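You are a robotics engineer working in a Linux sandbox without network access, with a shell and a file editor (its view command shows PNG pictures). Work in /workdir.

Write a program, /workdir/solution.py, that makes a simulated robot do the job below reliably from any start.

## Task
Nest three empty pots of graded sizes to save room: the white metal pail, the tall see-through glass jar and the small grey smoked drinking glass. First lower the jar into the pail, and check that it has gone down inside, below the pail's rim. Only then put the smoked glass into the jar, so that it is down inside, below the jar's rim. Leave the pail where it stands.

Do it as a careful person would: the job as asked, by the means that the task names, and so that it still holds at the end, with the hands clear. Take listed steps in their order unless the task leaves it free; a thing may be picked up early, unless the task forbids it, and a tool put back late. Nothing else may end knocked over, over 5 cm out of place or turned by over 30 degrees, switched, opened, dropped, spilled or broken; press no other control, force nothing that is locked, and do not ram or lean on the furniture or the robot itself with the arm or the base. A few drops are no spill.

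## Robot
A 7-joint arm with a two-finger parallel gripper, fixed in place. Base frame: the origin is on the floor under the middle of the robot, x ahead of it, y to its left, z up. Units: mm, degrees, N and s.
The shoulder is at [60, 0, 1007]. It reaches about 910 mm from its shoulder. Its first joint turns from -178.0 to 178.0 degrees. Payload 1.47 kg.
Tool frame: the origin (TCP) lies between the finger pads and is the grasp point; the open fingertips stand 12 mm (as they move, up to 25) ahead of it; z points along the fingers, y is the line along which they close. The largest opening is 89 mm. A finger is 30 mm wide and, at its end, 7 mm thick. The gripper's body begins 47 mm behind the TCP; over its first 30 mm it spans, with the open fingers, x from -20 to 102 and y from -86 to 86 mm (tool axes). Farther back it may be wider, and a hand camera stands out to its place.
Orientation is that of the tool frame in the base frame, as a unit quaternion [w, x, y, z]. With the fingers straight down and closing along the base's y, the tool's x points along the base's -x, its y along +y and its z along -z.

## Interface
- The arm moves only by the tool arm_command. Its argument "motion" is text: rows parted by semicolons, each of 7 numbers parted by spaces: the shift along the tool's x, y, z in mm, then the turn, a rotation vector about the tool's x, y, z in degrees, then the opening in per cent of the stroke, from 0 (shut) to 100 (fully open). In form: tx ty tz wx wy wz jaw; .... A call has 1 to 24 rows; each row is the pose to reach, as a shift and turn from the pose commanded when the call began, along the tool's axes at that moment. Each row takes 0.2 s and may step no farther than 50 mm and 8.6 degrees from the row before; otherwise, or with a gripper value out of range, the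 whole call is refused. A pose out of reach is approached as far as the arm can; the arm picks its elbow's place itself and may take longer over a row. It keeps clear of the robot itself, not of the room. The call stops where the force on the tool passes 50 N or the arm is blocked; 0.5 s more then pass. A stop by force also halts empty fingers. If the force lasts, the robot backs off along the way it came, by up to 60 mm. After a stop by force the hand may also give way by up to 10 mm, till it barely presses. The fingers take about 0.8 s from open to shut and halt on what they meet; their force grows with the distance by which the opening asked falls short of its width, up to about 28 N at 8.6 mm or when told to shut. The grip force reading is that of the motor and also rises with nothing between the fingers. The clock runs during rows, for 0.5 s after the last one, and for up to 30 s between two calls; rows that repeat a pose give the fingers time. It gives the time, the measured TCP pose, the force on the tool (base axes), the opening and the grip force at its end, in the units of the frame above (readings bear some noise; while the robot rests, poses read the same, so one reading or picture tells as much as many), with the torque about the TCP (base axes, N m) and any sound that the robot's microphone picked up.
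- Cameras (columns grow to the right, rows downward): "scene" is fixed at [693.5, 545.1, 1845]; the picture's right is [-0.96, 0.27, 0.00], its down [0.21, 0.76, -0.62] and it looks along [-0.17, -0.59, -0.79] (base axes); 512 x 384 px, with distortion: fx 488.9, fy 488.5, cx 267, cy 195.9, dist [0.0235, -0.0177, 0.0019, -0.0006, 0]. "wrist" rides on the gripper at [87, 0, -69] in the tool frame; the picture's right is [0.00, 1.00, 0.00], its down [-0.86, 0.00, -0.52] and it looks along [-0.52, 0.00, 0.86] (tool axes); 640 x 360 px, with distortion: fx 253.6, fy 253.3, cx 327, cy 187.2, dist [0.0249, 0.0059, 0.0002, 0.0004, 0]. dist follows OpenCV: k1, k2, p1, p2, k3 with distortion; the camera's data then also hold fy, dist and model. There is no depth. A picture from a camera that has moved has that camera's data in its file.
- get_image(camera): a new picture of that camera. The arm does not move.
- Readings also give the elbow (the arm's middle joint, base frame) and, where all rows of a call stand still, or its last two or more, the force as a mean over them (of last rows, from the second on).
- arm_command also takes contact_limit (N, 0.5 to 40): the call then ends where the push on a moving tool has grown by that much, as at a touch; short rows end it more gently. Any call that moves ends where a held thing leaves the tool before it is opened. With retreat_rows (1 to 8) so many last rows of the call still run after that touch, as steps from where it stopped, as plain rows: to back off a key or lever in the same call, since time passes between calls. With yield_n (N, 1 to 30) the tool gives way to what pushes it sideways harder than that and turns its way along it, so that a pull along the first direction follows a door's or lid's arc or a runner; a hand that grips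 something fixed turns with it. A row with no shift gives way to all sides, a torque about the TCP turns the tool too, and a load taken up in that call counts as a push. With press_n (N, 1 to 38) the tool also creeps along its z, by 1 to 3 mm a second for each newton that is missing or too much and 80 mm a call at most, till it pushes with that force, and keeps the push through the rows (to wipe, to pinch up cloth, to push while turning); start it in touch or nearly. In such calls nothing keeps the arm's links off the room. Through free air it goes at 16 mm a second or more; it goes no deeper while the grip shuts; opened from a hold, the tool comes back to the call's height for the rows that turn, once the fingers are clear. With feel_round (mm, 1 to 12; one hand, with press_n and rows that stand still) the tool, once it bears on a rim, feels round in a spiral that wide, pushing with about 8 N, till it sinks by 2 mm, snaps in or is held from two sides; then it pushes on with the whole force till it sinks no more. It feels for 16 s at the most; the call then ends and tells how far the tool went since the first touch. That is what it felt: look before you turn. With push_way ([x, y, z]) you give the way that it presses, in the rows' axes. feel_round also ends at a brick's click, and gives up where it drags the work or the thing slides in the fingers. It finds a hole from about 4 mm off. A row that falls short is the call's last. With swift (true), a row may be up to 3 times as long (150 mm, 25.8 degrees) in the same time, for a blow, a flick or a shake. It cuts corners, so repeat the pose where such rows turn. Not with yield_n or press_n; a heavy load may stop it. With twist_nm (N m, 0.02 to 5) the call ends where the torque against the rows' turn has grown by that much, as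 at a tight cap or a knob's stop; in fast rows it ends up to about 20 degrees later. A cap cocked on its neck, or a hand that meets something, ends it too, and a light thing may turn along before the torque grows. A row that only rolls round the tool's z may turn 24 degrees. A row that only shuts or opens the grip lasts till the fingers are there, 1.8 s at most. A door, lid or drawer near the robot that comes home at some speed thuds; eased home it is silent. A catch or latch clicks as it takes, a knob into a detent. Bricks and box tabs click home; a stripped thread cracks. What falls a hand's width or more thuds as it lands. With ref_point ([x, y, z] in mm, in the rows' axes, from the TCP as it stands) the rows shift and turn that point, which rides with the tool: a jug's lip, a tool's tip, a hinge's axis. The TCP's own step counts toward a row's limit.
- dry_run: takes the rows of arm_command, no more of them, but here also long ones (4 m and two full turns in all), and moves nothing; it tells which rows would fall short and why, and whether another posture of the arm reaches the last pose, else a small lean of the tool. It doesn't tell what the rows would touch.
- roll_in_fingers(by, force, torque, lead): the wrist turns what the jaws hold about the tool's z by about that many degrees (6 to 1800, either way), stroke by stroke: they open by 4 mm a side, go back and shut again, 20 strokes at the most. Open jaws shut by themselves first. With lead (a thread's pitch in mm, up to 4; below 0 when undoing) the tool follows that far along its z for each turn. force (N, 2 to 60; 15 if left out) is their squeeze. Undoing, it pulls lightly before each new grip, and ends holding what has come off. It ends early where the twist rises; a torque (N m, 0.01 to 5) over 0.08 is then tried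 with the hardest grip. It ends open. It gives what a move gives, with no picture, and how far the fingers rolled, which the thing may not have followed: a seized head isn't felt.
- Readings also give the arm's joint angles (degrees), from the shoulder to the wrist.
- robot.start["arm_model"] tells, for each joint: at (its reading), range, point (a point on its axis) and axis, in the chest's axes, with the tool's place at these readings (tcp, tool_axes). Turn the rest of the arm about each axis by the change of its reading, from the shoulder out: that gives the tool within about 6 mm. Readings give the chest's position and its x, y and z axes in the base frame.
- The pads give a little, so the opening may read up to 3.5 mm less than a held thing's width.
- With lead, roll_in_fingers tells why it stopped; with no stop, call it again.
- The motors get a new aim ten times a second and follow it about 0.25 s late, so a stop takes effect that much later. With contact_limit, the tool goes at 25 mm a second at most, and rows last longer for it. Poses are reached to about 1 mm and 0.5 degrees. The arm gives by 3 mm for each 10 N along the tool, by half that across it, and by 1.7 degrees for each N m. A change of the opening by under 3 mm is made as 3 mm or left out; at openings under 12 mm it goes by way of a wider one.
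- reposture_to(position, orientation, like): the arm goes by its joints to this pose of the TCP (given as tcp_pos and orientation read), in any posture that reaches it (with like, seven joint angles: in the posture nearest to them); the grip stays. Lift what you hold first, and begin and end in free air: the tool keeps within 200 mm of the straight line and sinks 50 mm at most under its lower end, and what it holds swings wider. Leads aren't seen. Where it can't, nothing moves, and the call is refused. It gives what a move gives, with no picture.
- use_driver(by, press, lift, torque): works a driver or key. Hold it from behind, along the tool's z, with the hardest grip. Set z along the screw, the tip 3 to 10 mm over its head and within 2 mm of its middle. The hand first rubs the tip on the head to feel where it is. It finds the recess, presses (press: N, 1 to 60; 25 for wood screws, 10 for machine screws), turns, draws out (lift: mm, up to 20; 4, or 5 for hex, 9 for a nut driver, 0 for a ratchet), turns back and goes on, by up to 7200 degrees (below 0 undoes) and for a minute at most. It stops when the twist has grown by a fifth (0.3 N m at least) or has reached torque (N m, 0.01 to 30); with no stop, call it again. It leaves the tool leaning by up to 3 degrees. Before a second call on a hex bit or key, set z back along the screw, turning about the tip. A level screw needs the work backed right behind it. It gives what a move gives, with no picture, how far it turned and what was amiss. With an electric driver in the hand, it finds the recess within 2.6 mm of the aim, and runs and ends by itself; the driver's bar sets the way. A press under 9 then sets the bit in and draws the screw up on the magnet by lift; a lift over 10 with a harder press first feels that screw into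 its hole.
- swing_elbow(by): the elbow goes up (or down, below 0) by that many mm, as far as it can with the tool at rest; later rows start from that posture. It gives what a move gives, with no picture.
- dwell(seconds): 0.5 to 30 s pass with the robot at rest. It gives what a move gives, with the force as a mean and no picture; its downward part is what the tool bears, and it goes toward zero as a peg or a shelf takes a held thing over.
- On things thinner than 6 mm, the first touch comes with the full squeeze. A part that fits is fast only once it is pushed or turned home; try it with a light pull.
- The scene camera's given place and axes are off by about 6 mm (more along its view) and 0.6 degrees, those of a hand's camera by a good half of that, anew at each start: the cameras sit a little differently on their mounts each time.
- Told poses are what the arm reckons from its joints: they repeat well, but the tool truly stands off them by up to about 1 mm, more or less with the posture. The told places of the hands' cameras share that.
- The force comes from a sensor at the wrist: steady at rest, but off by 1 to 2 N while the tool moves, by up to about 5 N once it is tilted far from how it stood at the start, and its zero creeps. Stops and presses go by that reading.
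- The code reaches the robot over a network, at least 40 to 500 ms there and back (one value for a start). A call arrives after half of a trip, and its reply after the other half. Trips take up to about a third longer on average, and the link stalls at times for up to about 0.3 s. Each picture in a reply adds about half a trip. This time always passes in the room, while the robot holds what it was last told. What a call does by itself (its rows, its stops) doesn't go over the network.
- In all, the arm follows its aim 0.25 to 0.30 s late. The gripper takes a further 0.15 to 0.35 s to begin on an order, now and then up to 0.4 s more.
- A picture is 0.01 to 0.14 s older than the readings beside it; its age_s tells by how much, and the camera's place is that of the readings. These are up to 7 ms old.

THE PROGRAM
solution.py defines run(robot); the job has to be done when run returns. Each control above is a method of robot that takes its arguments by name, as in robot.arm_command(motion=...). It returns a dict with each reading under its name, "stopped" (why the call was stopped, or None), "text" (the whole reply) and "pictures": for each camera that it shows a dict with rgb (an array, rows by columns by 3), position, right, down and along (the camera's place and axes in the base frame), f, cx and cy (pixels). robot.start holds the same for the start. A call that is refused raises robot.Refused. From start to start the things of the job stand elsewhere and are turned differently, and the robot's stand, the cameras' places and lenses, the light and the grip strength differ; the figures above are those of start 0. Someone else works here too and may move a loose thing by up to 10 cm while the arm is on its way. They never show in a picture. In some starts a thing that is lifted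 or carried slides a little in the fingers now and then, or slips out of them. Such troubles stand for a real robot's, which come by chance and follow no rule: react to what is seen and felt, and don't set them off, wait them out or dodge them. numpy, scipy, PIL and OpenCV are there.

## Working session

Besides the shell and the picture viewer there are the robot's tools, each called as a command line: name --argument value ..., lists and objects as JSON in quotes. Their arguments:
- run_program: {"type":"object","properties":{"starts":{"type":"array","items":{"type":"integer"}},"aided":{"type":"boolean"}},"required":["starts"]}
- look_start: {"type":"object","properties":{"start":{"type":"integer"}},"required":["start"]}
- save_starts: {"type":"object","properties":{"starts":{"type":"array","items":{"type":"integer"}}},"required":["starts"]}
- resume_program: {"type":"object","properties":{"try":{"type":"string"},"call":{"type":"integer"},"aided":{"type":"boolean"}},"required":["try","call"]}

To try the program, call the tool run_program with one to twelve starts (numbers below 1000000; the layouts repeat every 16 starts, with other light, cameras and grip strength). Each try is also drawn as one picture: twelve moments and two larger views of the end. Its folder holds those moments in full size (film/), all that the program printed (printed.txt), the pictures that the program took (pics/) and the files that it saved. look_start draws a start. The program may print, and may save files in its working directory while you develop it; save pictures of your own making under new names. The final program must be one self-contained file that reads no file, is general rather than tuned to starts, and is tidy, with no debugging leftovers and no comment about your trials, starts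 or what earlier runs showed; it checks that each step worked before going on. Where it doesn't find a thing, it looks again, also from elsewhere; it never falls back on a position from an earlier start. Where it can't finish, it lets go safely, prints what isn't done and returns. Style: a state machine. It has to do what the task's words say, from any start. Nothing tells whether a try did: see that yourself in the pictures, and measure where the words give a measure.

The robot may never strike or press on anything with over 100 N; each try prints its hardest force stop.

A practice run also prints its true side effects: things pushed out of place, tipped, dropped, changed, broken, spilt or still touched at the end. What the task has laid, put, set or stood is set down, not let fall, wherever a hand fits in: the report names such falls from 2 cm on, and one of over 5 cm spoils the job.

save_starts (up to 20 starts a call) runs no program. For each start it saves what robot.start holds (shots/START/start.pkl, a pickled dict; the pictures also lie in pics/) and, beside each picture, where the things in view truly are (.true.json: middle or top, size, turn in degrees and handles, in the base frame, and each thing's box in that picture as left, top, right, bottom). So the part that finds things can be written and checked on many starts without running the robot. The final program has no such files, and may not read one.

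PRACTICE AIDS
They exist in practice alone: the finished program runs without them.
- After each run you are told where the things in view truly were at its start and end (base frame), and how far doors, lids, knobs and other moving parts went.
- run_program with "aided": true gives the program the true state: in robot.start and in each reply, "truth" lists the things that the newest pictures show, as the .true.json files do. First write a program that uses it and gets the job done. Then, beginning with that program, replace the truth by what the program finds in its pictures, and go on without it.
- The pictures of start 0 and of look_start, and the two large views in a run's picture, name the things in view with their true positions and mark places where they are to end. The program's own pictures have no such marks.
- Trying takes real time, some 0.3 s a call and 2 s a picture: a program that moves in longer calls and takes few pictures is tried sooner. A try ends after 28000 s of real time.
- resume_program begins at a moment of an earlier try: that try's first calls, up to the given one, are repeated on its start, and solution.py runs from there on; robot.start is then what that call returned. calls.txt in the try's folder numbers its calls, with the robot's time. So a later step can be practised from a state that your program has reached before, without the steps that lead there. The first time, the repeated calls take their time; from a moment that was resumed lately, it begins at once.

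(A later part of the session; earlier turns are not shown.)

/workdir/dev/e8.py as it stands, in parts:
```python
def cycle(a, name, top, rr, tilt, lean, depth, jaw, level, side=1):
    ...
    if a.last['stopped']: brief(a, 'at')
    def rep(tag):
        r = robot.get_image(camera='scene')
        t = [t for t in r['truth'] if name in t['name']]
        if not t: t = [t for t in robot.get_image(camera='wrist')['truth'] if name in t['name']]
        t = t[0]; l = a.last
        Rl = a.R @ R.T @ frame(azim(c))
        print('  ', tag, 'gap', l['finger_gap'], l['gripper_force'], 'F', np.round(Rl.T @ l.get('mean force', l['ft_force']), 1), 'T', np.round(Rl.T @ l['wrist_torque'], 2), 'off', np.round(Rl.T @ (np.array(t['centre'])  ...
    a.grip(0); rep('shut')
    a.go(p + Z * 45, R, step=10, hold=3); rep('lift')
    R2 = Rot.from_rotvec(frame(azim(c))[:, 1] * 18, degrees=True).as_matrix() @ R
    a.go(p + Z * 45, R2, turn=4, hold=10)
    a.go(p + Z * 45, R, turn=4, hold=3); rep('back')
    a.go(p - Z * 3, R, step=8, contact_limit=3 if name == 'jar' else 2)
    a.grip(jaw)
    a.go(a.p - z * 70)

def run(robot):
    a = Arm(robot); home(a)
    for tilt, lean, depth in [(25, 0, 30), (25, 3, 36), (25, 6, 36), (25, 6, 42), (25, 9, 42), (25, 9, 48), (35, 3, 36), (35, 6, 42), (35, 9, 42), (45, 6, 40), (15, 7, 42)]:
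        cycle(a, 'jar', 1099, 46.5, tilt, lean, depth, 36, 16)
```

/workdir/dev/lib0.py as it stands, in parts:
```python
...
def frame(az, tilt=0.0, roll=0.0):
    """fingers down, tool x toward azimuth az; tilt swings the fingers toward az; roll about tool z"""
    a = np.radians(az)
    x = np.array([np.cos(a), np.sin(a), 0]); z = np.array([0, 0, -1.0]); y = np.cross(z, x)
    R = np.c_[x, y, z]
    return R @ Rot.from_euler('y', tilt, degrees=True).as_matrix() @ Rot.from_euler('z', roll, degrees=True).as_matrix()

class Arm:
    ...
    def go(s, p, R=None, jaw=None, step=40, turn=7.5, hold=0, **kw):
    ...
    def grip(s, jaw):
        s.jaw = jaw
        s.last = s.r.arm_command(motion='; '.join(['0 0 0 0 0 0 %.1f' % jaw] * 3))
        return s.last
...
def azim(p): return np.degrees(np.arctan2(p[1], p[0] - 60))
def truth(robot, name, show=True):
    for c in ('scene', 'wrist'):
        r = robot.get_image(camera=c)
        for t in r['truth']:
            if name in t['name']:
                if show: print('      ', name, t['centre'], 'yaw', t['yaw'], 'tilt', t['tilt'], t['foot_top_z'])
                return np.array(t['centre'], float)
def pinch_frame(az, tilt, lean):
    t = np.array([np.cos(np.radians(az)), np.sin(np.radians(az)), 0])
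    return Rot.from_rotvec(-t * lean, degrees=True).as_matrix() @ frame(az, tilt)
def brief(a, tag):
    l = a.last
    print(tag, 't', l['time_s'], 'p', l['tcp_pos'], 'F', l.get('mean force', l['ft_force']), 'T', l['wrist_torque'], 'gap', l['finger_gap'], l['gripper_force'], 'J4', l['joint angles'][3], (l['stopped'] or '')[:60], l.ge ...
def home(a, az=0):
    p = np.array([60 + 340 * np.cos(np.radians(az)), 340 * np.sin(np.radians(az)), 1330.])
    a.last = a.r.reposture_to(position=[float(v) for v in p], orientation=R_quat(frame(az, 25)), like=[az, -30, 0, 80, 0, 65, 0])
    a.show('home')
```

run_program --starts '[20]' --aided true

```text
start 20: the program ran to its end; ended at 256 s after 160 calls; force stops 0; side effects: none; picture: runs/011_start20/film.png
truly, at the start (base frame, mm): tall glass jar middle [557.0, 13.0, 1013.0], turned -156.0 degrees; detergent pail middle [456.0, 342.0, 1028.0], turned -77.0 degrees; smoked glass middle [726.0, -42.0, 961.0], turned 44.0 degrees
truly, at the end (base frame, mm): tall glass jar middle [669.0, 62.0, 1013.0], turned 139.0 degrees; detergent pail middle [456.0, 342.0, 1028.0], turned -77.0 degrees; smoked glass middle [726.0, -42.0, 961.0], turned 44.0 degrees; pink hand towel middle [1001.0, 11.0, 1142.0], its own corners [[999.0, 12.0, 1424.0], [1012.0, 87.0, 1113.0], [1000.0, 4.0, 928.0], [1047.0, 42.0, 1059.0]], 9% lying open; green soap dispenser pump middle [966.0, -138.0, 1092.0], slid to -0.0 (shut 0.0, open 13.0); pink soap dispenser pump middle [966.0, -215.0, 1096.0], slid to -0.0 (shut 0.0, open 13.0); green soap dispenser middle [978.0, -138.0, 997.0], turned -90.0 degrees; towel loop middle [999.0, 12.0, 1448.0], turned -90.0 degrees; sealed softener can middle [935.0, 327.0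, 1066.0], turned -93.0 degrees
truly, parts that move: green soap dispenser pump slides from 0 (shut) to 13 (open) mm: -0 at the start, -0 to -0 on the way, -0 at the end; pink soap dispenser pump slides from 0 (shut) to 13 (open) mm: -0 at the start, -0 to -0 on the way, -0 at the end
 0.3  0.4 -0.3] T [-0.31 -0.11  0.03] off [ 0.3 -2.4 -1.4] tilt 2 
   lift gap 12.8 21.9 F [0.3 0.1 4.4] T [-0.21 -0.01  0.01] off [ 0.5 -1.9 -1.3] tilt 4 
   back gap 12.8 21.9 F [ 0.2 -0.   4.5] T [-0.25 -0.04  0.02] off [ 0.5 -2.5 -1.4] tilt 3 
===== jar 25 9 42
   shut gap 12.8 22.0 F [ 0.2 -0.4  0.2] T [-0.19  0.03  0.  ] off [ 0.3  0.3 -0.6] tilt 0 
   lift gap 12.8 21.9 F [-0.  -0.   4.4] T [-0.24  0.01  0.02] off [ 0.3  0.2 -0.3] tilt 1 
   back gap 12.8 22.0 F [-0.1 -0.2  4.5] T [-0.25  0.01  0.02] off [ 0.9 -0.1 -0.8] tilt 1 
===== jar 25 9 48
   shut gap 12.0 21.2 F [0.2 0.2 0.1] T [-0.34  0.    0.01] off [ 1.1  0.1 -0.9] tilt 0 
   lift gap 3.6 20.0 F [ 0.3 -0.2 -1.4] T [ 0.04  0.01 -0.01] off [11.5  4.3 47.2] tilt 0 
   back gap 3.6 19.9 F [ 0.8  0.8 -6.5] T [0.02 0.07 0.07] off [13.4  3.4 46.4] tilt 0 
===== jar 35 3 36
   shut gap 15.1 21.9 F [0.  0.2 0.2] T [-0.37 -0.08  0.05] off [ 2.5 -0.8 -1.3] tilt 1 
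   lift gap 12.8 22.0 F [ 0.  -0.2  4.5] T [-0.29 -0.05  0.05] off [ 9.2 -3.5 -3.8] tilt 8 
   back gap 12.8 21.5 F [-0.  -0.3  4.5] T [-0.27 -0.07  0.05] off [ 8.5 -4.5 -3.3] tilt 7 
===== jar 35 6 42
   shut gap 14.7 21.7 F [ 0.  -0.1  0.1] T [-0.3  -0.12  0.06] off [ 5.4 -2.5 -2.9] tilt 2 
   lift gap 14.7 22.0 F [ 0.1 -0.2  4.5] T [-0.27 -0.    0.04] off [ 6.  -2.1 -2.2] tilt 3 
   back gap 14.1 21.6 F [ 0.1 -0.3  4.7] T [-0.29  0.    0.04] off [ 7.4 -3.2 -2.3] tilt 4 
===== jar 35 9 42
   shut gap 14.7 21.6 F [ 0.4 -0.8 -0.1] T [-0.17 -0.03  0.06] off [ 3.4  0.2 -0.8] tilt 0 
   lift gap 14.7 21.5 F [ 0.1 -0.4  4.4] T [-0.26 -0.04  0.04] off [11.2  3.   7.1] tilt 5 
   back gap 14.1 21.3 F [ 0.2 -0.4  4.5] T [-0.26 -0.04  0.05] off [12.1  4.4 10.9] tilt 5 
===== jar 45 6 40
at t 217.2 p [662.5, 25.7, 1082.4] F [0.8, 0.3, 0.3] T [-0.05, 0.04, -0.08] gap 31.5 0.1 J4 122.5 stopped in row 3: the force on the tool changed by as much a 
   shut gap 18.5 22.1 F [-0.3 -0.3 -0.9] T [-0.29 -0.31  0.06] off [7.9 3.2 6.5] tilt 0 
   lift gap 16.0 22.1 F [ 0.3 -0.4  4.3] T [-0.28 -0.06  0.08] off [14.7  1.1  6. ] tilt 4 
   back gap 16.0 21.9 F [ 0.3 -0.3  4.4] T [-0.28 -0.08  0.08] off [14.6  1.2  5.4] tilt 4 
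===== jar 15 7 42
   shut gap 13.7 22.4 F [ 0.2 -0.2 -0.3] T [-0.34 -0.06  0.02] off [ 2.1 -1.4 -1.4] tilt 0 
   lift gap 0.0 17.7 F [-0.1 -0.1 -0.6] T [-0.04 -0.07  0.01] off [ 9.8  5.8 46. ] tilt 0 stopped in row 7: the held thing left the tool; th
   back gap 0.0 18.2 F [-0.3  0.4 -4.8] T [-0.08 -0.12  0.02] off [ 7.   6.  45.5] tilt 0
```

```bash
cd /workdir && cat runs/011_start20/printed.txt | head -24
```

```text
home t 3.8 p [400.5, 0.3, 1329.8] F [0.2, 0.1, -0.2] T [-0.03, 0.01, -0.04] gap 88.8 0.0 q [1.9, -28.9, -0.9, 90.2, -0.8, 93.8, 0.7] stop None
===== jar 25 0 30
   shut gap 13.2 21.8 F [-0.1  0.4 -0.9] T [-0.36 -0.05  0.02] off [ 2.3 -0.1 -0.4] tilt 0 
   lift gap 12.8 21.5 F [ 0.1 -0.1  4.5] T [-0.25 -0.03  0.03] off [ 2.8 -1.1 -0.5] tilt 2 
   back gap 12.8 22.1 F [ 0.1 -0.3  4.5] T [-0.25 -0.07  0.03] off [ 3.1 -0.8 -1.5] tilt 1 
===== jar 25 3 36
   shut gap 16.4 21.3 F [0.4 0.  0.1] T [-0.38 -0.04  0.04] off [ 1.9 -2.  -1.6] tilt 0 
   lift gap 14.7 22.2 F [ 0.1 -0.1  4.5] T [-0.26 -0.04  0.02] off [ 3.6 -6.  -5.3] tilt 6 
   back gap 14.7 21.5 F [ 0.1 -0.2  4.5] T [-0.27 -0.07  0.01] off [ 3.7 -5.8 -5.4] tilt 6 
===== jar 25 6 36
   shut gap 14.7 21.8 F [0.1 0.3 0.1] T [-0.39 -0.1   0.02] off [-0.2 -1.1 -0.6] tilt 0 
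   lift gap 14.1 21.6 F [ 0.2 -0.1  4.5] T [-0.25 -0.04  0.04] off [ 0.1 -2.1 -1.9] tilt 3 
   back gap 14.1 21.9 F [ 0.2 -0.   4.5] T [-0.24 -0.05  0.02] off [ 0.8 -2.5 -2.2] tilt 2 
===== jar 25 6 42
   shut gap 12.8 21.5 F [ 0.3  0.4 -0.3] T [-0.31 -0.11  0.03] off [ 0.3 -2.4 -1.4] tilt 2 
   lift gap 12.8 21.9 F [0.3 0.1 4.4] T [-0.21 -0.01  0.01] off [ 0.5 -1.9 -1.3] tilt 4 
   back gap 12.8 21.9 F [ 0.2 -0.   4.5] T [-0.25 -0.04  0.02] off [ 0.5 -2.5 -1.4] tilt 3 
===== jar 25 9 42
   shut gap 12.8 22.0 F [ 0.2 -0.4  0.2] T [-0.19  0.03  0.  ] off [ 0.3  0.3 -0.6] tilt 0 
   lift gap 12.8 21.9 F [-0.  -0.   4.4] T [-0.24  0.01  0.02] off [ 0.3  0.2 -0.3] tilt 1 
   back gap 12.8 22.0 F [-0.1 -0.2  4.5] T [-0.25  0.01  0.02] off [ 0.9 -0.1 -0.8] tilt 1 
===== jar 25 9 48
   shut gap 12.0 21.2 F [0.2 0.2 0.1] T [-0.34  0.    0.01] off [ 1.1  0.1 -0.9] tilt 0 
   lift gap 3.6 20.0 F [ 0.3 -0.2 -1.4] T [ 0.04  0.01 -0.01] off [11.5  4.3 47.2] tilt 0 
```

```bash
cd /workdir && python3 - <<'E'
s=open('dev/e8.py').read()
s=s.replace("[(25, 0, 30), (25, 3, 36), (25, 6, 36), (25, 6, 42), (25, 9, 42), (25, 9, 48), (35, 3, 36), (35, 6, 42), (35, 9, 42), (45, 6, 40), (15, 7, 42)]","[(25, 8.5, 41)] * 6 + [(25, 1, 30)] * 6")
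s=s.replace("    a.go(p - Z * 3, R, step=8, contact_limit=3 if name == 'jar' else 2)\n    a.grip(jaw)\n    a.go(a.p - z * 70)","    if a.last['finger_gap'] < 5:\n        a.go(a.p + Z * 20, jaw=jaw); return\n    a.go(p - Z * 3, R, step=8, contact_limit=3 if name == 'jar' else 2)\n    a.grip(jaw)\n    a.go(a.p - z * 70)")
s=s.replace("    R2 = Rot.from_rotvec(frame(azim(c))[:, 1] * 18, degrees=True).as_matrix() @ R\n    a.go(p + Z * 45, R2, turn=4, hold=10)\n    a.go(p + Z * 45, R, turn=4, hold=3); rep('back')","    if a.last['finger_gap'] > 5:\n        a.go(p + Z * 150, R, step=20); a.go(p + Z * 30, R, step=20, hold=2); rep('back')")
s=s.replace("a.grip(0); rep('shut')","a.grip(0)")
open('dev/e9.py','w').write(s)
E
cat dev/lib0.py dev/e9.py > solution.py
```

```text
(no output)
```

run_program --starts '[20,36,52]' --aided true

```text
start 20: the program ran to its end; ended at 233 s after 152 calls; force stops 0; side effects: none; picture: runs/012_start20/film.png
truly, at the start (base frame, mm): tall glass jar middle [557.0, 13.0, 1013.0], turned -156.0 degrees; detergent pail middle [456.0, 342.0, 1028.0], turned -77.0 degrees; smoked glass middle [726.0, -42.0, 961.0], turned 44.0 degrees
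truly, at the end (base frame, mm): tall glass jar middle [653.0, 90.0, 1013.0], turned 171.0 degrees; detergent pail middle [456.0, 342.0, 1028.0], turned -77.0 degrees; smoked glass middle [726.0, -42.0, 961.0], turned 44.0 degrees; pink hand towel middle [1001.0, 11.0, 1142.0], its own corners [[999.0, 12.0, 1424.0], [1012.0, 87.0, 1113.0], [1000.0, 4.0, 928.0], [1047.0, 42.0, 1059.0]], 9% lying open; green soap dispenser pump middle [966.0, -138.0, 1092.0], slid to -0.0 (shut 0.0, open 13.0); green soap dispenser middle [978.0, -138.0, 997.0], turned -90.0 degrees; pink soap dispenser pump middle [966.0, -215.0, 1096.0], slid to -0.0 (shut 0.0, open 13.0); sealed softener can middle [935.0, 327.0, 1066.0], turned -93.0 degrees
truly, parts that move: green soap dispenser pump slides from 0 (shut) to 13 (open) mm: -0 at the start, -0 to -0 on the way, -0 at the end; pink soap dispenser pump slides from 0 (shut) to 13 (open) mm: -0 at the start, -0 to -0 on the way, -0 at the end
home t 3.8 p [400.6, 0.0, 1329.8] F [0.2, 0.2, 0.0] T [-0.04, 0.02, -0.03] gap 88.8 0.0 q [1.8, -28.9, -0.8, 90.1, -0.9, 93.9, 0.7] stop None
===== jar 25 8.5 41
   lift gap 14.1 22.1 F [ 0.1 -0.1  4.2] T [-0.24 -0.03  0.03] off [ 1.1 -0.9 -0.5] tilt 1 
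   back gap 12.8 22.2 F [ 0.4 -0.1  4.8] T [-0.24 -0.06  0.03] off [3.1 0.7 0.9] tilt 2 
===== jar 25 8.5 41
   lift gap 12.0 21.4 F [ 0.2 -0.   4.4] T [-0.23 -0.02  0.02] off [-0.1 -0.1 -1.1] tilt 1 
   back gap 12.0 21.8 F [ 0.5 -0.1  4.7] T [-0.27 -0.05  0.03] off [-0.1  0.5 -1.1] tilt 0 
===== jar 25 8.5 41
   lift gap 12.0 21.5 F [ 0.2 -0.2  4.4] T [-0.25 -0.03  0.04] off [0.4 1.  0.9] tilt 0 
   back gap 12.0 21.7 F [ 0.4 -0.1  4.8] T [-0.22 -0.01  0.02] off [0.6 0.6 1. ] tilt 0 
===== jar 25 8.5 41
   lift gap 12.0 21.9 F [0.3 0.1 4.5] T [-0.2  -0.04  0.01] off [ 0.6  0.7 -0.3] tilt 1 
   back gap 11.1 22.3 F [0.5 0.1 4.6] T [-0.25 -0.01  0.04] off [ 5.1  0.1 -0.4] tilt 4 
===== jar 25 8.5 41
   lift gap 11.5 22.2 F [ 0.1 -0.1  4.4] T [-0.22 -0.04  0.02] off [2.6 2.4 1.6] tilt 1 
   back gap 11.1 21.7 F [ 0.4 -0.2  4.8] T [-0.24 -0.04  0.03] off [4.3 2.2 1.8] tilt 3 
===== jar 25 8.5 41
   lift gap 12.8 21.6 F [ 0.1 -0.2  4.6] T [-0.25  0.01  0.02] off [ 2.8  0.6 -0.3] tilt 0 
   back gap 12.8 21.9 F [ 0.2 -0.2  4.7] T [-0.26 -0.01  0.03] off [ 2.5 -0.2 -0.7] tilt 0 
===== jar 25 1 30
   lift gap 11.5 21.9 F [ 0.  -0.2  4.5] T [-0.26 -0.02  0.05] off [ 4.  -0.  -0.6] tilt 1 
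   back gap 11.5 21.6 F [ 0.1 -0.1  4.9] T [-0.24 -0.01  0.03] off [ 4.1  0.7 -0.3] tilt 1 
===== jar 25 1 30
   lift gap 0.0 17.1 F [ 0.2 -0.2 -0.2] T [-0.04  0.    0.04] off [10.7  8.  45.9] tilt 0 stopped in row 8: the held thing left the tool; th
===== jar 25 1 30
   lift gap 0.0 17.8 F [-0.3 -0.3  0.2] T [-0.06  0.04  0.04] off [ 9.1 -3.2 44.3] tilt 0 stopped in row 6: the held thing left the tool; th
===== jar 25 1 30
   lift gap 11.1 21.8 F [-0.  -0.3  4.5] T [-0.29 -0.02  0.05] off [ 3.3 -1.8 -3.1] tilt 3 
   back gap 11.1 22.1 F [ 0.2 -0.3  4.6] T [-0.28 -0.07  0.05] off [ 3.7 -2.2 -1.9] tilt 3 
===== jar 25 1 30
   lift gap 11.5 22.2 F [ 0.1 -0.3  4.3] T [-0.25 -0.06  0.04] off [4.7 1.1 0.3] tilt 1 
   back gap 11.5 21.8 F [ 0.3 -0.2  4.7] T [-0.25 -0.06  0.04] off [ 3.9 -0.1  0.5] tilt 1 
===== jar 25 1 30
   lift gap 12.4 21.7 F [ 0.2 -0.3  4.4] T [-0.26 -0.07  0.04] off [2.8 0.9 0.3] tilt 0 
   back gap 12.0 21.8 F [ 0.4 -0.3  4.6] T [-0.26 -0.08  0.05] off [6.4 3.6 2.3] tilt 4

start 36: the program ran to its end; ended at 186 s after 141 calls; force stops 0; side effects: glass jar was dropped, not set down; picture: runs/012_start36/film.png
truly, at the start (base frame, mm): tall glass jar middle [557.0, 13.0, 1013.0], turned -156.0 degrees; detergent pail middle [456.0, 342.0, 1028.0], turned -77.0 degrees; smoked glass middle [726.0, -42.0, 961.0], turned 44.0 degrees
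truly, at the end (base frame, mm): tall glass jar middle [640.0, -510.0, 819.0], turned -2.0 degrees; detergent pail middle [456.0, 342.0, 1028.0], turned -77.0 degrees; smoked glass middle [757.0, -70.0, 961.0], turned 61.0 degrees; sink tap lever middle [952.0, -430.0, 1224.0], turned to -0.0 degrees (shut 0.0, open 28.0); sink tap spout middle [914.0, -430.0, 1313.0], turned to 0.0 degrees (shut -60.0, open 60.0); sink plug middle [800.0, -540.0, 779.0], turned -90.0 degrees; grey caddy middle [850.0, -815.0, 1037.0], turned -16.0 degrees
truly, parts that move: green soap dispenser pump slides from 0 (shut) to 13 (open) mm: -0 at the start, -0 to -0 on the way, -0 at the end; pink soap dispenser pump slides from 0 (shut) to 13 (open) mm: -0 at the start, -0 to -0 on the way, -0 at the end; sink tap spout turns from -60 (shut) to 60 (open) degrees: 0 at the start, 0 to 0 on the way, 0 at the end; sink tap lever turns from 0 (shut) to 28 (open) degrees: -0 at the start, -0 to -0 on the way, -0 at the end
home t 3.8 p [400.2, 0.2, 1330.5] F [0.0, -0.3, 0.1] T [0.03, 0.0, 0.02] gap 88.8 0.0 q [0.1, -29.1, 0.1, 90.4, -0.2, 93.5, 0.2] stop None
===== jar 25 8.5 41
   lift gap 14.4 27.0 F [0.4 0.2 4.2] T [-0.19 -0.08  0.  ] off [ 3.7 -0.9  0.2] tilt 1 
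   back gap 14.1 27.2 F [0.4 0.2 4.7] T [-0.22 -0.05  0.  ] off [ 5.3 -0.   1.3] tilt 0 
===== jar 25 8.5 41
   lift gap 14.4 26.6 F [0.1 0.1 4.3] T [-0.23 -0.03  0.02] off [ 3.5 -0.5 -0.6] tilt 0 
   back gap 14.4 26.6 F [0.3 0.2 4.5] T [-0.2  -0.03 -0.01] off [ 3.5 -0.7  0. ] tilt 0 
===== jar 25 8.5 41
   lift gap 14.1 26.7 F [0.  0.2 4.2] T [-0.16 -0.07 -0.  ] off [8.7 1.8 8.3] tilt 4 
   back gap 14.1 26.5 F [0.4 0.3 4.5] T [-0.24 -0.06  0.02] off [9.5 2.2 7.9] tilt 4 
===== jar 25 8.5 41
   lift gap 12.0 26.6 F [0.2 0.2 4.3] T [-0.18 -0.04  0.  ] off [-0.4 -1.4 -1. ] tilt 1 
   back gap 11.5 27.3 F [0.3 0.2 4.7] T [-0.18 -0.04 -0.01] off [ 1.4 -1.5 -1.5] tilt 2 
===== jar 25 8.5 41
   lift gap 10.9 26.1 F [ 0.1 -0.   4.3] T [-0.16 -0.08  0.01] off [13.3  3.2  6.4] tilt 7 
   back gap 10.4 26.8 F [ 0.1 -0.   4.8] T [-0.2  -0.1   0.02] off [16.6  4.1  8.3] tilt 10 
===== jar 25 8.5 41
   lift gap 14.1 27.4 F [ 0.1 -0.1  4.2] T [-0.21 -0.05  0.01] off [ 1.2 -1.  -0.8] tilt 1 
   back gap 13.1 26.7 F [0.3 0.  4.6] T [-0.18 -0.03 -0.01] off [ 2.6 -1.   0.5] tilt 2 
===== jar 25 1 30
   lift gap 0.0 21.6 F [0.1 0.1 0.1] T [ 0.01 -0.04  0.  ] off [-14.9  32.7  40.4] tilt 6 stopped in row 8: the held thing left the tool; th
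===== jar 25 1 30
   lift gap 12.5 26.8 F [0.2 0.  4.2] T [-0.2  -0.08  0.01] off [ 3.6  0.2 -0.4] tilt 1 
   back gap 12.5 27.1 F [0.6 0.1 4.4] T [-0.21 -0.1  -0.  ] off [ 3.1  0.3 -0. ] tilt 1 
===== jar 25 1 30
   lift gap 12.8 26.9 F [ 0.3 -0.1  4.2] T [-0.2  -0.07  0.  ] off [ 2.7 -0.5 -0.3] tilt 0 
   back gap 0.0 21.5 F [ 0.6 -0.1  0.1] T [-0.01 -0.03  0.01] off [ 56.9 424.7 223.2] tilt 90 
===== jar 25 1 30
   lift gap 0.0 22.2 F [ 0.2 -0.1 -0.3] T [-0.   -0.05  0.02] off [21.  13.5 32.8] tilt 90 
===== jar 25 1 30
   lift gap 0.0 21.9 F [ 0.4 -0.2 -0.1] T [-0.01 -0.04  0.01] off [18.4  8.4 27.1] tilt 90 
===== jar 25 1 30
   lift gap 0.0 22.5 F [ 0.3 -0.1 -0.3] T [-0.02 -0.06  0.01] off [16.7  5.4 23.1] tilt 90

start 52: the program ran to its end; ended at 213 s after 158 calls; force stops 0; side effects: none; picture: runs/012_start52/film.png
truly, at the start (base frame, mm): tall glass jar middle [557.0, 13.0, 1013.0], turned -156.0 degrees; detergent pail middle [456.0, 342.0, 1028.0], turned -77.0 degrees; smoked glass middle [726.0, -42.0, 961.0], turned 44.0 degrees
truly, at the end (base frame, mm): tall glass jar middle [573.0, 17.0, 1013.0], turned -168.0 degrees; detergent pail middle [456.0, 342.0, 1028.0], turned -77.0 degrees; smoked glass middle [726.0, -42.0, 961.0], turned 44.0 degrees; green soap dispenser pump middle [966.0, -138.0, 1092.0], slid to -0.0 (shut 0.0, open 13.0)
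truly, parts that move: green soap dispenser pump slides from 0 (shut) to 13 (open) mm: -0 at the start, -0 to -0 on the way, -0 at the end; pink soap dispenser pump slides from 0 (shut) to 13 (open) mm: -0 at the start, -0 to -0 on the way, -0 at the end
 p [400.2, -0.2, 1329.7] F [0.6, -0.4, -0.3] T [0.06, 0.06, 0.03] gap 88.8 0.1 q [-0.8, -29.1, 0.3, 90.4, 0.5, 93.6, -0.5] stop None
===== jar 25 8.5 41
   lift gap 14.4 28.5 F [0.4 0.2 5. ] T [-0.21 -0.04 -0.  ] off [ 2.9  0.3 -0.3] tilt 1 
   back gap 14.4 28.2 F [0.5 0.1 5.1] T [-0.2  -0.06 -0.01] off [ 3.4 -0.1 -0.6] tilt 1 
===== jar 25 8.5 41
   lift gap 14.4 27.9 F [0.4 0.1 5.1] T [-0.2  -0.01  0.  ] off [ 2.6 -0.8 -1.4] tilt 1 
   back gap 14.4 27.9 F [ 0.6 -0.1  5.1] T [-0.22 -0.01  0.01] off [ 2.7 -1.1 -0.5] tilt 1 
===== jar 25 8.5 41
   lift gap 14.4 27.8 F [0.6 0.1 4.8] T [-0.22 -0.05  0.01] off [ 1.6 -0.7 -2. ] tilt 1 
   back gap 14.4 27.7 F [0.4 0.2 5.1] T [-0.17 -0.   -0.02] off [ 2.2 -0.8 -1.7] tilt 1 
===== jar 25 8.5 41
   lift gap 14.0 27.6 F [0.4 0.2 5. ] T [-0.19  0.   -0.01] off [ 2.1 -0.2 -0.4] tilt 1 
   back gap 14.0 27.5 F [0.5 0.2 4.9] T [-0.17 -0.02 -0.02] off [ 1.5 -0.6 -0.3] tilt 1 
===== jar 25 8.5 41
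   lift gap 14.0 27.9 F [0.5 0.3 4.7] T [-0.2  -0.05 -0.  ] off [ 1.2 -1.4 -0.8] tilt 1 
   back gap 14.0 28.0 F [0.6 0.3 5.1] T [-0.19 -0.06 -0.01] off [ 1.8 -0.6 -0.6] tilt 1 
===== jar 25 8.5 41
   lift gap 14.0 28.3 F [0.7 0.2 4.8] T [-0.2  -0.05 -0.  ] off [ 1.2 -0.5 -0.2] tilt 1 
   back gap 14.0 28.0 F [0.7 0.3 4.6] T [-0.19 -0.05 -0.01] off [ 0.9 -0.5 -0.8] tilt 1 
===== jar 25 1 30
   lift gap 13.6 27.5 F [0.7 0.5 4.6] T [-0.18 -0.09 -0.03] off [ 0.7 -5.6 -3.3] tilt 5 
   back gap 13.6 28.2 F [1.  0.4 4.8] T [-0.17 -0.14 -0.03] off [ 0.8 -4.9 -3. ] tilt 4 
===== jar 25 1 30
   lift gap 13.6 28.3 F [0.6 0.6 4.4] T [-0.16 -0.08 -0.03] off [ 0.8 -4.9 -2.7] tilt 4 
   back gap 13.6 28.2 F [0.8 0.3 4.8] T [-0.22 -0.13 -0.01] off [ 0.9 -4.1 -2.8] tilt 4 
===== jar 25 1 30
   lift gap 13.6 28.4 F [0.7 0.5 4.7] T [-0.17 -0.1  -0.02] off [ 1.2 -4.5 -3. ] tilt 4 
   back gap 13.6 28.1 F [0.7 0.5 4.6] T [-0.18 -0.1  -0.02] off [ 1.4 -3.8 -3. ] tilt 4 
===== jar 25 1 30
   lift gap 13.6 27.7 F [0.6 0.4 4.5] T [-0.17 -0.08 -0.02] off [ 1.6 -3.2 -1.4] tilt 3 
   back gap 13.6 28.2 F [0.8 0.4 5. ] T [-0.16 -0.1  -0.03] off [ 1.3 -3.1 -1. ] tilt 3 
===== jar 25 1 30
   lift gap 13.6 28.5 F [0.5 0.6 4.9] T [-0.16 -0.05 -0.03] off [ 1.1 -4.5 -2.7] tilt 4 
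   back gap 13.6 27.7 F [0.5 0.4 5.1] T [-0.2  -0.05 -0.02] off [ 1.5 -4.5 -2.5] tilt 4 
===== jar 25 1 30
   lift gap 12.8 28.1 F [0.5 0.5 4.7] T [-0.19 -0.06 -0.02] off [ 0.6 -4.7 -2.6] tilt 5 
   back gap 12.8 27.6 F [0.7 0.4 4.9] T [-0.2  -0.07 -0.01] off [ 0.3 -4.5 -2. ] tilt 4
```

```bash
cd /workdir; for d in runs/012*; do echo $d; cut -c1-150 $d/printed.txt | grep -v '^=====' ; done
```

```text
runs/012_start20
home t 3.8 p [400.6, 0.0, 1329.8] F [0.2, 0.2, 0.0] T [-0.04, 0.02, -0.03] gap 88.8 0.0 q [1.8, -28.9, -0.8, 90.1, -0.9, 93.9, 0.7] stop None
   lift gap 14.1 22.1 F [ 0.1 -0.1  4.2] T [-0.24 -0.03  0.03] off [ 1.1 -0.9 -0.5] tilt 1 
   back gap 12.8 22.2 F [ 0.4 -0.1  4.8] T [-0.24 -0.06  0.03] off [3.1 0.7 0.9] tilt 2 
   lift gap 12.0 21.4 F [ 0.2 -0.   4.4] T [-0.23 -0.02  0.02] off [-0.1 -0.1 -1.1] tilt 1 
   back gap 12.0 21.8 F [ 0.5 -0.1  4.7] T [-0.27 -0.05  0.03] off [-0.1  0.5 -1.1] tilt 0 
   lift gap 12.0 21.5 F [ 0.2 -0.2  4.4] T [-0.25 -0.03  0.04] off [0.4 1.  0.9] tilt 0 
   back gap 12.0 21.7 F [ 0.4 -0.1  4.8] T [-0.22 -0.01  0.02] off [0.6 0.6 1. ] tilt 0 
   lift gap 12.0 21.9 F [0.3 0.1 4.5] T [-0.2  -0.04  0.01] off [ 0.6  0.7 -0.3] tilt 1 
   back gap 11.1 22.3 F [0.5 0.1 4.6] T [-0.25 -0.01  0.04] off [ 5.1  0.1 -0.4] tilt 4 
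   lift gap 11.5 22.2 F [ 0.1 -0.1  4.4] T [-0.22 -0.04  0.02] off [2.6 2.4 1.6] tilt 1 
   back gap 11.1 21.7 F [ 0.4 -0.2  4.8] T [-0.24 -0.04  0.03] off [4.3 2.2 1.8] tilt 3 
   lift gap 12.8 21.6 F [ 0.1 -0.2  4.6] T [-0.25  0.01  0.02] off [ 2.8  0.6 -0.3] tilt 0 
   back gap 12.8 21.9 F [ 0.2 -0.2  4.7] T [-0.26 -0.01  0.03] off [ 2.5 -0.2 -0.7] tilt 0 
   lift gap 11.5 21.9 F [ 0.  -0.2  4.5] T [-0.26 -0.02  0.05] off [ 4.  -0.  -0.6] tilt 1 
   back gap 11.5 21.6 F [ 0.1 -0.1  4.9] T [-0.24 -0.01  0.03] off [ 4.1  0.7 -0.3] tilt 1 
   lift gap 0.0 17.1 F [ 0.2 -0.2 -0.2] T [-0.04  0.    0.04] off [10.7  8.  45.9] tilt 0 stopped in row 8: the held thing left the tool; th
   lift gap 0.0 17.8 F [-0.3 -0.3  0.2] T [-0.06  0.04  0.04] off [ 9.1 -3.2 44.3] tilt 0 stopped in row 6: the held thing left the tool; th
   lift gap 11.1 21.8 F [-0.  -0.3  4.5] T [-0.29 -0.02  0.05] off [ 3.3 -1.8 -3.1] tilt 3 
   back gap 11.1 22.1 F [ 0.2 -0.3  4.6] T [-0.28 -0.07  0.05] off [ 3.7 -2.2 -1.9] tilt 3 
   lift gap 11.5 22.2 F [ 0.1 -0.3  4.3] T [-0.25 -0.06  0.04] off [4.7 1.1 0.3] tilt 1 
   back gap 11.5 21.8 F [ 0.3 -0.2  4.7] T [-0.25 -0.06  0.04] off [ 3.9 -0.1  0.5] tilt 1 
   lift gap 12.4 21.7 F [ 0.2 -0.3  4.4] T [-0.26 -0.07  0.04] off [2.8 0.9 0.3] tilt 0 
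   back gap 12.0 21.8 F [ 0.4 -0.3  4.6] T [-0.26 -0.08  0.05] off [6.4 3.6 2.3] tilt 4 
runs/012_start36
home t 3.8 p [400.2, 0.2, 1330.5] F [0.0, -0.3, 0.1] T [0.03, 0.0, 0.02] gap 88.8 0.0 q [0.1, -29.1, 0.1, 90.4, -0.2, 93.5, 0.2] stop None
   lift gap 14.4 27.0 F [0.4 0.2 4.2] T [-0.19 -0.08  0.  ] off [ 3.7 -0.9  0.2] tilt 1 
   back gap 14.1 27.2 F [0.4 0.2 4.7] T [-0.22 -0.05  0.  ] off [ 5.3 -0.   1.3] tilt 0 
   lift gap 14.4 26.6 F [0.1 0.1 4.3] T [-0.23 -0.03  0.02] off [ 3.5 -0.5 -0.6] tilt 0 
   back gap 14.4 26.6 F [0.3 0.2 4.5] T [-0.2  -0.03 -0.01] off [ 3.5 -0.7  0. ] tilt 0 
   lift gap 14.1 26.7 F [0.  0.2 4.2] T [-0.16 -0.07 -0.  ] off [8.7 1.8 8.3] tilt 4 
   back gap 14.1 26.5 F [0.4 0.3 4.5] T [-0.24 -0.06  0.02] off [9.5 2.2 7.9] tilt 4 
   lift gap 12.0 26.6 F [0.2 0.2 4.3] T [-0.18 -0.04  0.  ] off [-0.4 -1.4 -1. ] tilt 1 
   back gap 11.5 27.3 F [0.3 0.2 4.7] T [-0.18 -0.04 -0.01] off [ 1.4 -1.5 -1.5] tilt 2 
   lift gap 10.9 26.1 F [ 0.1 -0.   4.3] T [-0.16 -0.08  0.01] off [13.3  3.2  6.4] tilt 7 
   back gap 10.4 26.8 F [ 0.1 -0.   4.8] T [-0.2  -0.1   0.02] off [16.6  4.1  8.3] tilt 10 
   lift gap 14.1 27.4 F [ 0.1 -0.1  4.2] T [-0.21 -0.05  0.01] off [ 1.2 -1.  -0.8] tilt 1 
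   back gap 13.1 26.7 F [0.3 0.  4.6] T [-0.18 -0.03 -0.01] off [ 2.6 -1.   0.5] tilt 2 
   lift gap 0.0 21.6 F [0.1 0.1 0.1] T [ 0.01 -0.04  0.  ] off [-14.9  32.7  40.4] tilt 6 stopped in row 8: the held thing left the tool; th
   lift gap 12.5 26.8 F [0.2 0.  4.2] T [-0.2  -0.08  0.01] off [ 3.6  0.2 -0.4] tilt 1 
   back gap 12.5 27.1 F [0.6 0.1 4.4] T [-0.21 -0.1  -0.  ] off [ 3.1  0.3 -0. ] tilt 1 
   lift gap 12.8 26.9 F [ 0.3 -0.1  4.2] T [-0.2  -0.07  0.  ] off [ 2.7 -0.5 -0.3] tilt 0 
   back gap 0.0 21.5 F [ 0.6 -0.1  0.1] T [-0.01 -0.03  0.01] off [ 56.9 424.7 223.2] tilt 90 
   lift gap 0.0 22.2 F [ 0.2 -0.1 -0.3] T [-0.   -0.05  0.02] off [21.  13.5 32.8] tilt 90 
   lift gap 0.0 21.9 F [ 0.4 -0.2 -0.1] T [-0.01 -0.04  0.01] off [18.4  8.4 27.1] tilt 90 
   lift gap 0.0 22.5 F [ 0.3 -0.1 -0.3] T [-0.02 -0.06  0.01] off [16.7  5.4 23.1] tilt 90 
runs/012_start52
home t 3.7 p [400.2, -0.2, 1329.7] F [0.6, -0.4, -0.3] T [0.06, 0.06, 0.03] gap 88.8 0.1 q [-0.8, -29.1, 0.3, 90.4, 0.5, 93.6, -0.5] stop None
   lift gap 14.4 28.5 F [0.4 0.2 5. ] T [-0.21 -0.04 -0.  ] off [ 2.9  0.3 -0.3] tilt 1 
   back gap 14.4 28.2 F [0.5 0.1 5.1] T [-0.2  -0.06 -0.01] off [ 3.4 -0.1 -0.6] tilt 1 
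   lift gap 14.4 27.9 F [0.4 0.1 5.1] T [-0.2  -0.01  0.  ] off [ 2.6 -0.8 -1.4] tilt 1 
   back gap 14.4 27.9 F [ 0.6 -0.1  5.1] T [-0.22 -0.01  0.01] off [ 2.7 -1.1 -0.5] tilt 1 
   lift gap 14.4 27.8 F [0.6 0.1 4.8] T [-0.22 -0.05  0.01] off [ 1.6 -0.7 -2. ] tilt 1 
   back gap 14.4 27.7 F [0.4 0.2 5.1] T [-0.17 -0.   -0.02] off [ 2.2 -0.8 -1.7] tilt 1 
   lift gap 14.0 27.6 F [0.4 0.2 5. ] T [-0.19  0.   -0.01] off [ 2.1 -0.2 -0.4] tilt 1 
   back gap 14.0 27.5 F [0.5 0.2 4.9] T [-0.17 -0.02 -0.02] off [ 1.5 -0.6 -0.3] tilt 1 
   lift gap 14.0 27.9 F [0.5 0.3 4.7] T [-0.2  -0.05 -0.  ] off [ 1.2 -1.4 -0.8] tilt 1 
   back gap 14.0 28.0 F [0.6 0.3 5.1] T [-0.19 -0.06 -0.01] off [ 1.8 -0.6 -0.6] tilt 1 
   lift gap 14.0 28.3 F [0.7 0.2 4.8] T [-0.2  -0.05 -0.  ] off [ 1.2 -0.5 -0.2] tilt 1 
   back gap 14.0 28.0 F [0.7 0.3 4.6] T [-0.19 -0.05 -0.01] off [ 0.9 -0.5 -0.8] tilt 1 
   lift gap 13.6 27.5 F [0.7 0.5 4.6] T [-0.18 -0.09 -0.03] off [ 0.7 -5.6 -3.3] tilt 5 
   back gap 13.6 28.2 F [1.  0.4 4.8] T [-0.17 -0.14 -0.03] off [ 0.8 -4.9 -3. ] tilt 4 
   lift gap 13.6 28.3 F [0.6 0.6 4.4] T [-0.16 -0.08 -0.03] off [ 0.8 -4.9 -2.7] tilt 4 
   back gap 13.6 28.2 F [0.8 0.3 4.8] T [-0.22 -0.13 -0.01] off [ 0.9 -4.1 -2.8] tilt 4 
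   lift gap 13.6 28.4 F [0.7 0.5 4.7] T [-0.17 -0.1  -0.02] off [ 1.2 -4.5 -3. ] tilt 4 
   back gap 13.6 28.1 F [0.7 0.5 4.6] T [-0.18 -0.1  -0.02] off [ 1.4 -3.8 -3. ] tilt 4 
   lift gap 13.6 27.7 F [0.6 0.4 4.5] T [-0.17 -0.08 -0.02] off [ 1.6 -3.2 -1.4] tilt 3 
   back gap 13.6 28.2 F [0.8 0.4 5. ] T [-0.16 -0.1  -0.03] off [ 1.3 -3.1 -1. ] tilt 3 
   lift gap 13.6 28.5 F [0.5 0.6 4.9] T [-0.16 -0.05 -0.03] off [ 1.1 -4.5 -2.7] tilt 4 
   back gap 13.6 27.7 F [0.5 0.4 5.1] T [-0.2  -0.05 -0.02] off [ 1.5 -4.5 -2.5] tilt 4 
   lift gap 12.8 28.1 F [0.5 0.5 4.7] T [-0.19 -0.06 -0.02] off [ 0.6 -4.7 -2.6] tilt 5 
   back gap 12.8 27.6 F [0.7 0.4 4.9] T [-0.2  -0.07 -0.01] off [ 0.3 -4.5 -2. ] tilt 4 
```

```bash
cd /workdir && cat > dev/shape.py <<'E'
import cv2, numpy as np, json, sys
def cam(f):
    c=json.load(open(f[:-4]+'.json')); c['A']=np.array([c['right'],c['down'],c['along']]); c['position']=np.array(c['position']); return c
def proj(c,P):
    q=(P-c['position'])@c['A'].T; x=q[...,0]/q[...,2]; y=q[...,1]/q[...,2]; k1,k2,p1,p2,k3=c['dist']; r=x*x+y*y; d=1+k1*r+k2*r*r+k3*r**3
    return np.stack([c['f']*(x*d+2*p1*x*y+p2*(r+2*x*x))+c['cx'], c['fy']*(y*d+p1*(r+2*y*y)+2*p2*x*y)+c['cy']],-1)
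def rect(f,o,ex,ey,rx,ry,s,gamma=1):
    c=cam(f); im=cv2.imread(f)
    X,Y=np.meshgrid(np.arange(rx[0],rx[1],1/s),np.arange(ry[0],ry[1],1/s))
    uv=proj(c,np.array(o)+X[...,None]*np.array(ex)+Y[...,None]*np.array(ey)).astype(np.float32)
    out=cv2.remap(im,uv[...,0],uv[...,1],cv2.INTER_CUBIC)
    out=(255*(out/255.)**gamma).astype(np.uint8)
    for x in range(rx[0]//10*10,rx[1],10):
        cv2.line(out,(int((x-rx[0])*s),0),(int((x-rx[0])*s),8),(0,0,255),1); cv2.putText(out,str(x),(int((x-rx[0])*s)-10,20),0,0.35,(0,0,255),1)
        for y in range(ry[0]//10*10,ry[1],10): cv2.circle(out,(int((x-rx[0])*s),int((y-ry[0])*s)),1,(0,255,0),-1)
    for y in range(ry[0]//10*10,ry[1],10): cv2.putText(out,str(y),(0,int((y-ry[0])*s)+4),0,0.35,(0,0,255),1)
    return out
if __name__=='__main__':
    sys.path.insert(0,'dev'); from lib0 import *
    R=frame(30,90); p=np.array([521.9,201.6,1599.4])
    a=rect('runs/002_start4/pics/017_scene.png',p,R[:,1],R[:,2],(-80,80),(-170,40),5,0.5)
    R=frame(30,90,90); p=np.array([519.7,199.9,1599.8])
    b=rect('runs/002_start4/pics/019_scene.png',p,R[:,0],R[:,2],(-60,130),(-170,40),5,0.5)
    cv2.imwrite('dev/v/a.png',np.hstack([a,b]))
E
python3 dev/shape.py
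```

```text
(no output)
```

View /workdir/dev/v/a.png

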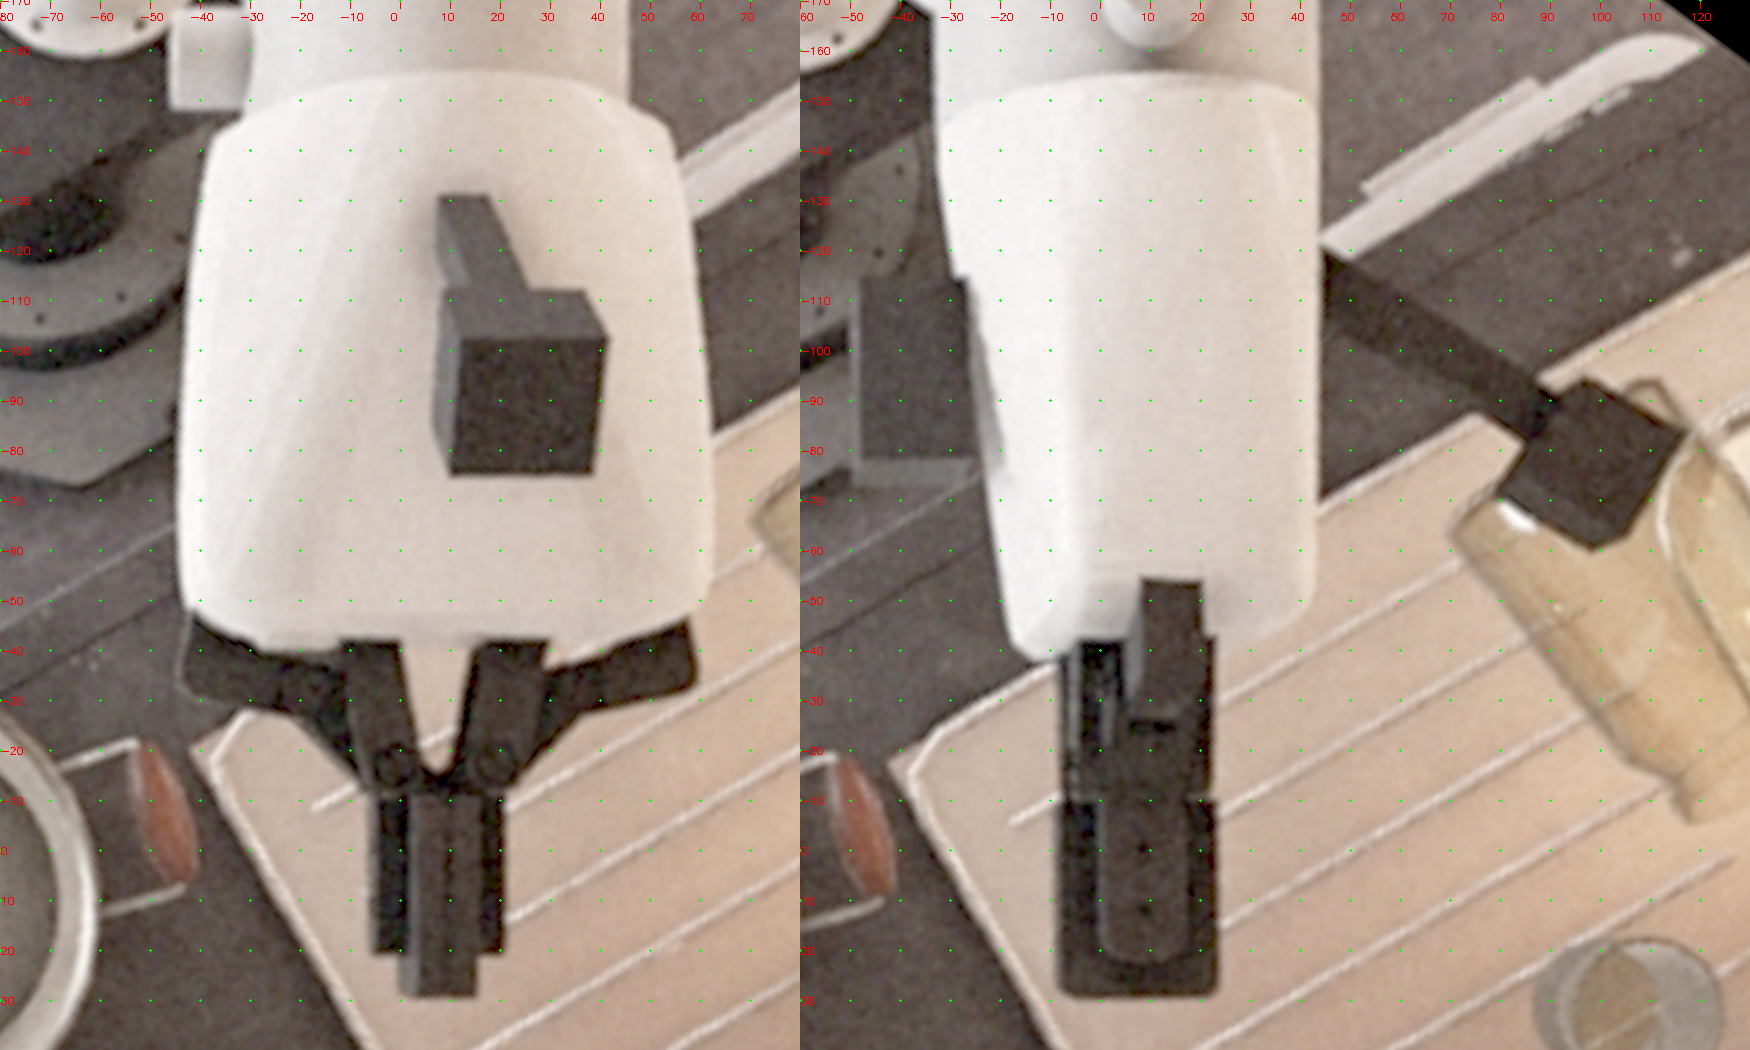

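```bash
cd /workdir && cat >> dev/lib0.py <<'E'

LOG = []
def snap(a, cam, tag):
    r = a.r.get_image(camera=cam)
    pic = dict(r['pictures'][cam]); pic['rgb'] = cv2.imencode('.png', pic['rgb'])[1]
    LOG.append(dict(tag=tag, cam=cam, pic=pic, truth=r.get('truth'), tcp=r.get('tcp_pos', a.last['tcp_pos']), quat=r.get('orientation', a.last['orientation']), gap=r.get('finger_gap', a.last['finger_gap'])))
    return r
def save_log():
    pickle.dump(LOG, open('log.pkl', 'wb'))
E
cat > dev/e10.py <<'E'
def cycle(a, name, top, rr, tilt, lean, depth, jaw, level, side=1):
    robot = a.r
    while True:
        c = truth(robot, name, False)
        if c is None or c[2] < 955 or c[2] > 1020: return
        R = pinch_frame(azim(c), tilt, lean * side); y = frame(azim(c))[:, 1] * side; z = R[:, 2]
        w = c + y * rr; w[2] = top - level
        p = w + z * ((depth - level) / -z[2] - 24.5)
        back = p - z * (depth + 20) / -z[2]
        if np.linalg.norm(a.p - back) > 150: a.go([back[0], back[1], 1190], R, jaw=jaw)
        a.go(back, R, jaw=jaw)
        if np.linalg.norm(truth(robot, name, False) - c) < 4: break
        a.go(a.p + Z * 40)
    snap(a, 'wrist', 'hover ' + name)
    a.go(p, R, contact_limit=5)
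    if a.last['stopped']: brief(a, 'at')
    def rep(tag):
        r = snap(a, 'wrist', 'held ' + name)
        t = [t for t in r['truth'] if name in t['name']]
        if not t: t = [t for t in robot.get_image(camera='scene')['truth'] if name in t['name']]
        if not t: return
        t = t[0]; l = a.last
        Rl = a.R @ R.T @ frame(azim(c))
        print((tilt, lean, depth), tag, 'gap', l['finger_gap'], 'Fz', l.get('mean force', l['ft_force'])[2], 'off', np.round(Rl.T @ (np.array(t['centre']) - a.p) - frame(azim(c)).T @ (c - p), 0), 'tilt', t['tilt'], (l['stopped'] or '')[:20], 'z', l['tcp_pos'][2])
    a.grip(0)
    a.go(p + Z * 50, R, step=8, hold=3); rep('lift')
    if a.last['finger_gap'] > 3:
        a.go(p + Z * 200, R, step=20)
        if not a.last['stopped']: a.go(p + Z * 40, R, step=20, hold=2)
        rep('back')
    if a.last['finger_gap'] < 3:
        a.go(a.p + Z * 20, jaw=jaw); return
    a.go(p - Z * 1, R, step=8, contact_limit=2)
    a.grip(jaw)
    a.go(a.p - z * 60)

def run(robot):
    a = Arm(robot); home(a)
    for k, (tilt, lean, depth) in enumerate([(15, -4, 26), (28, -4, 26), (15, 0, 26), (15, -4, 20), (28, -4, 20)] * 2):
        cycle(a, 'smoked', 995, 30.5, tilt, lean, depth, 24, depth / 2, 1 if k % 2 else -1)
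    save_log()
E
cat dev/lib0.py dev/e10.py > solution.py
```

```text
(no output)
```

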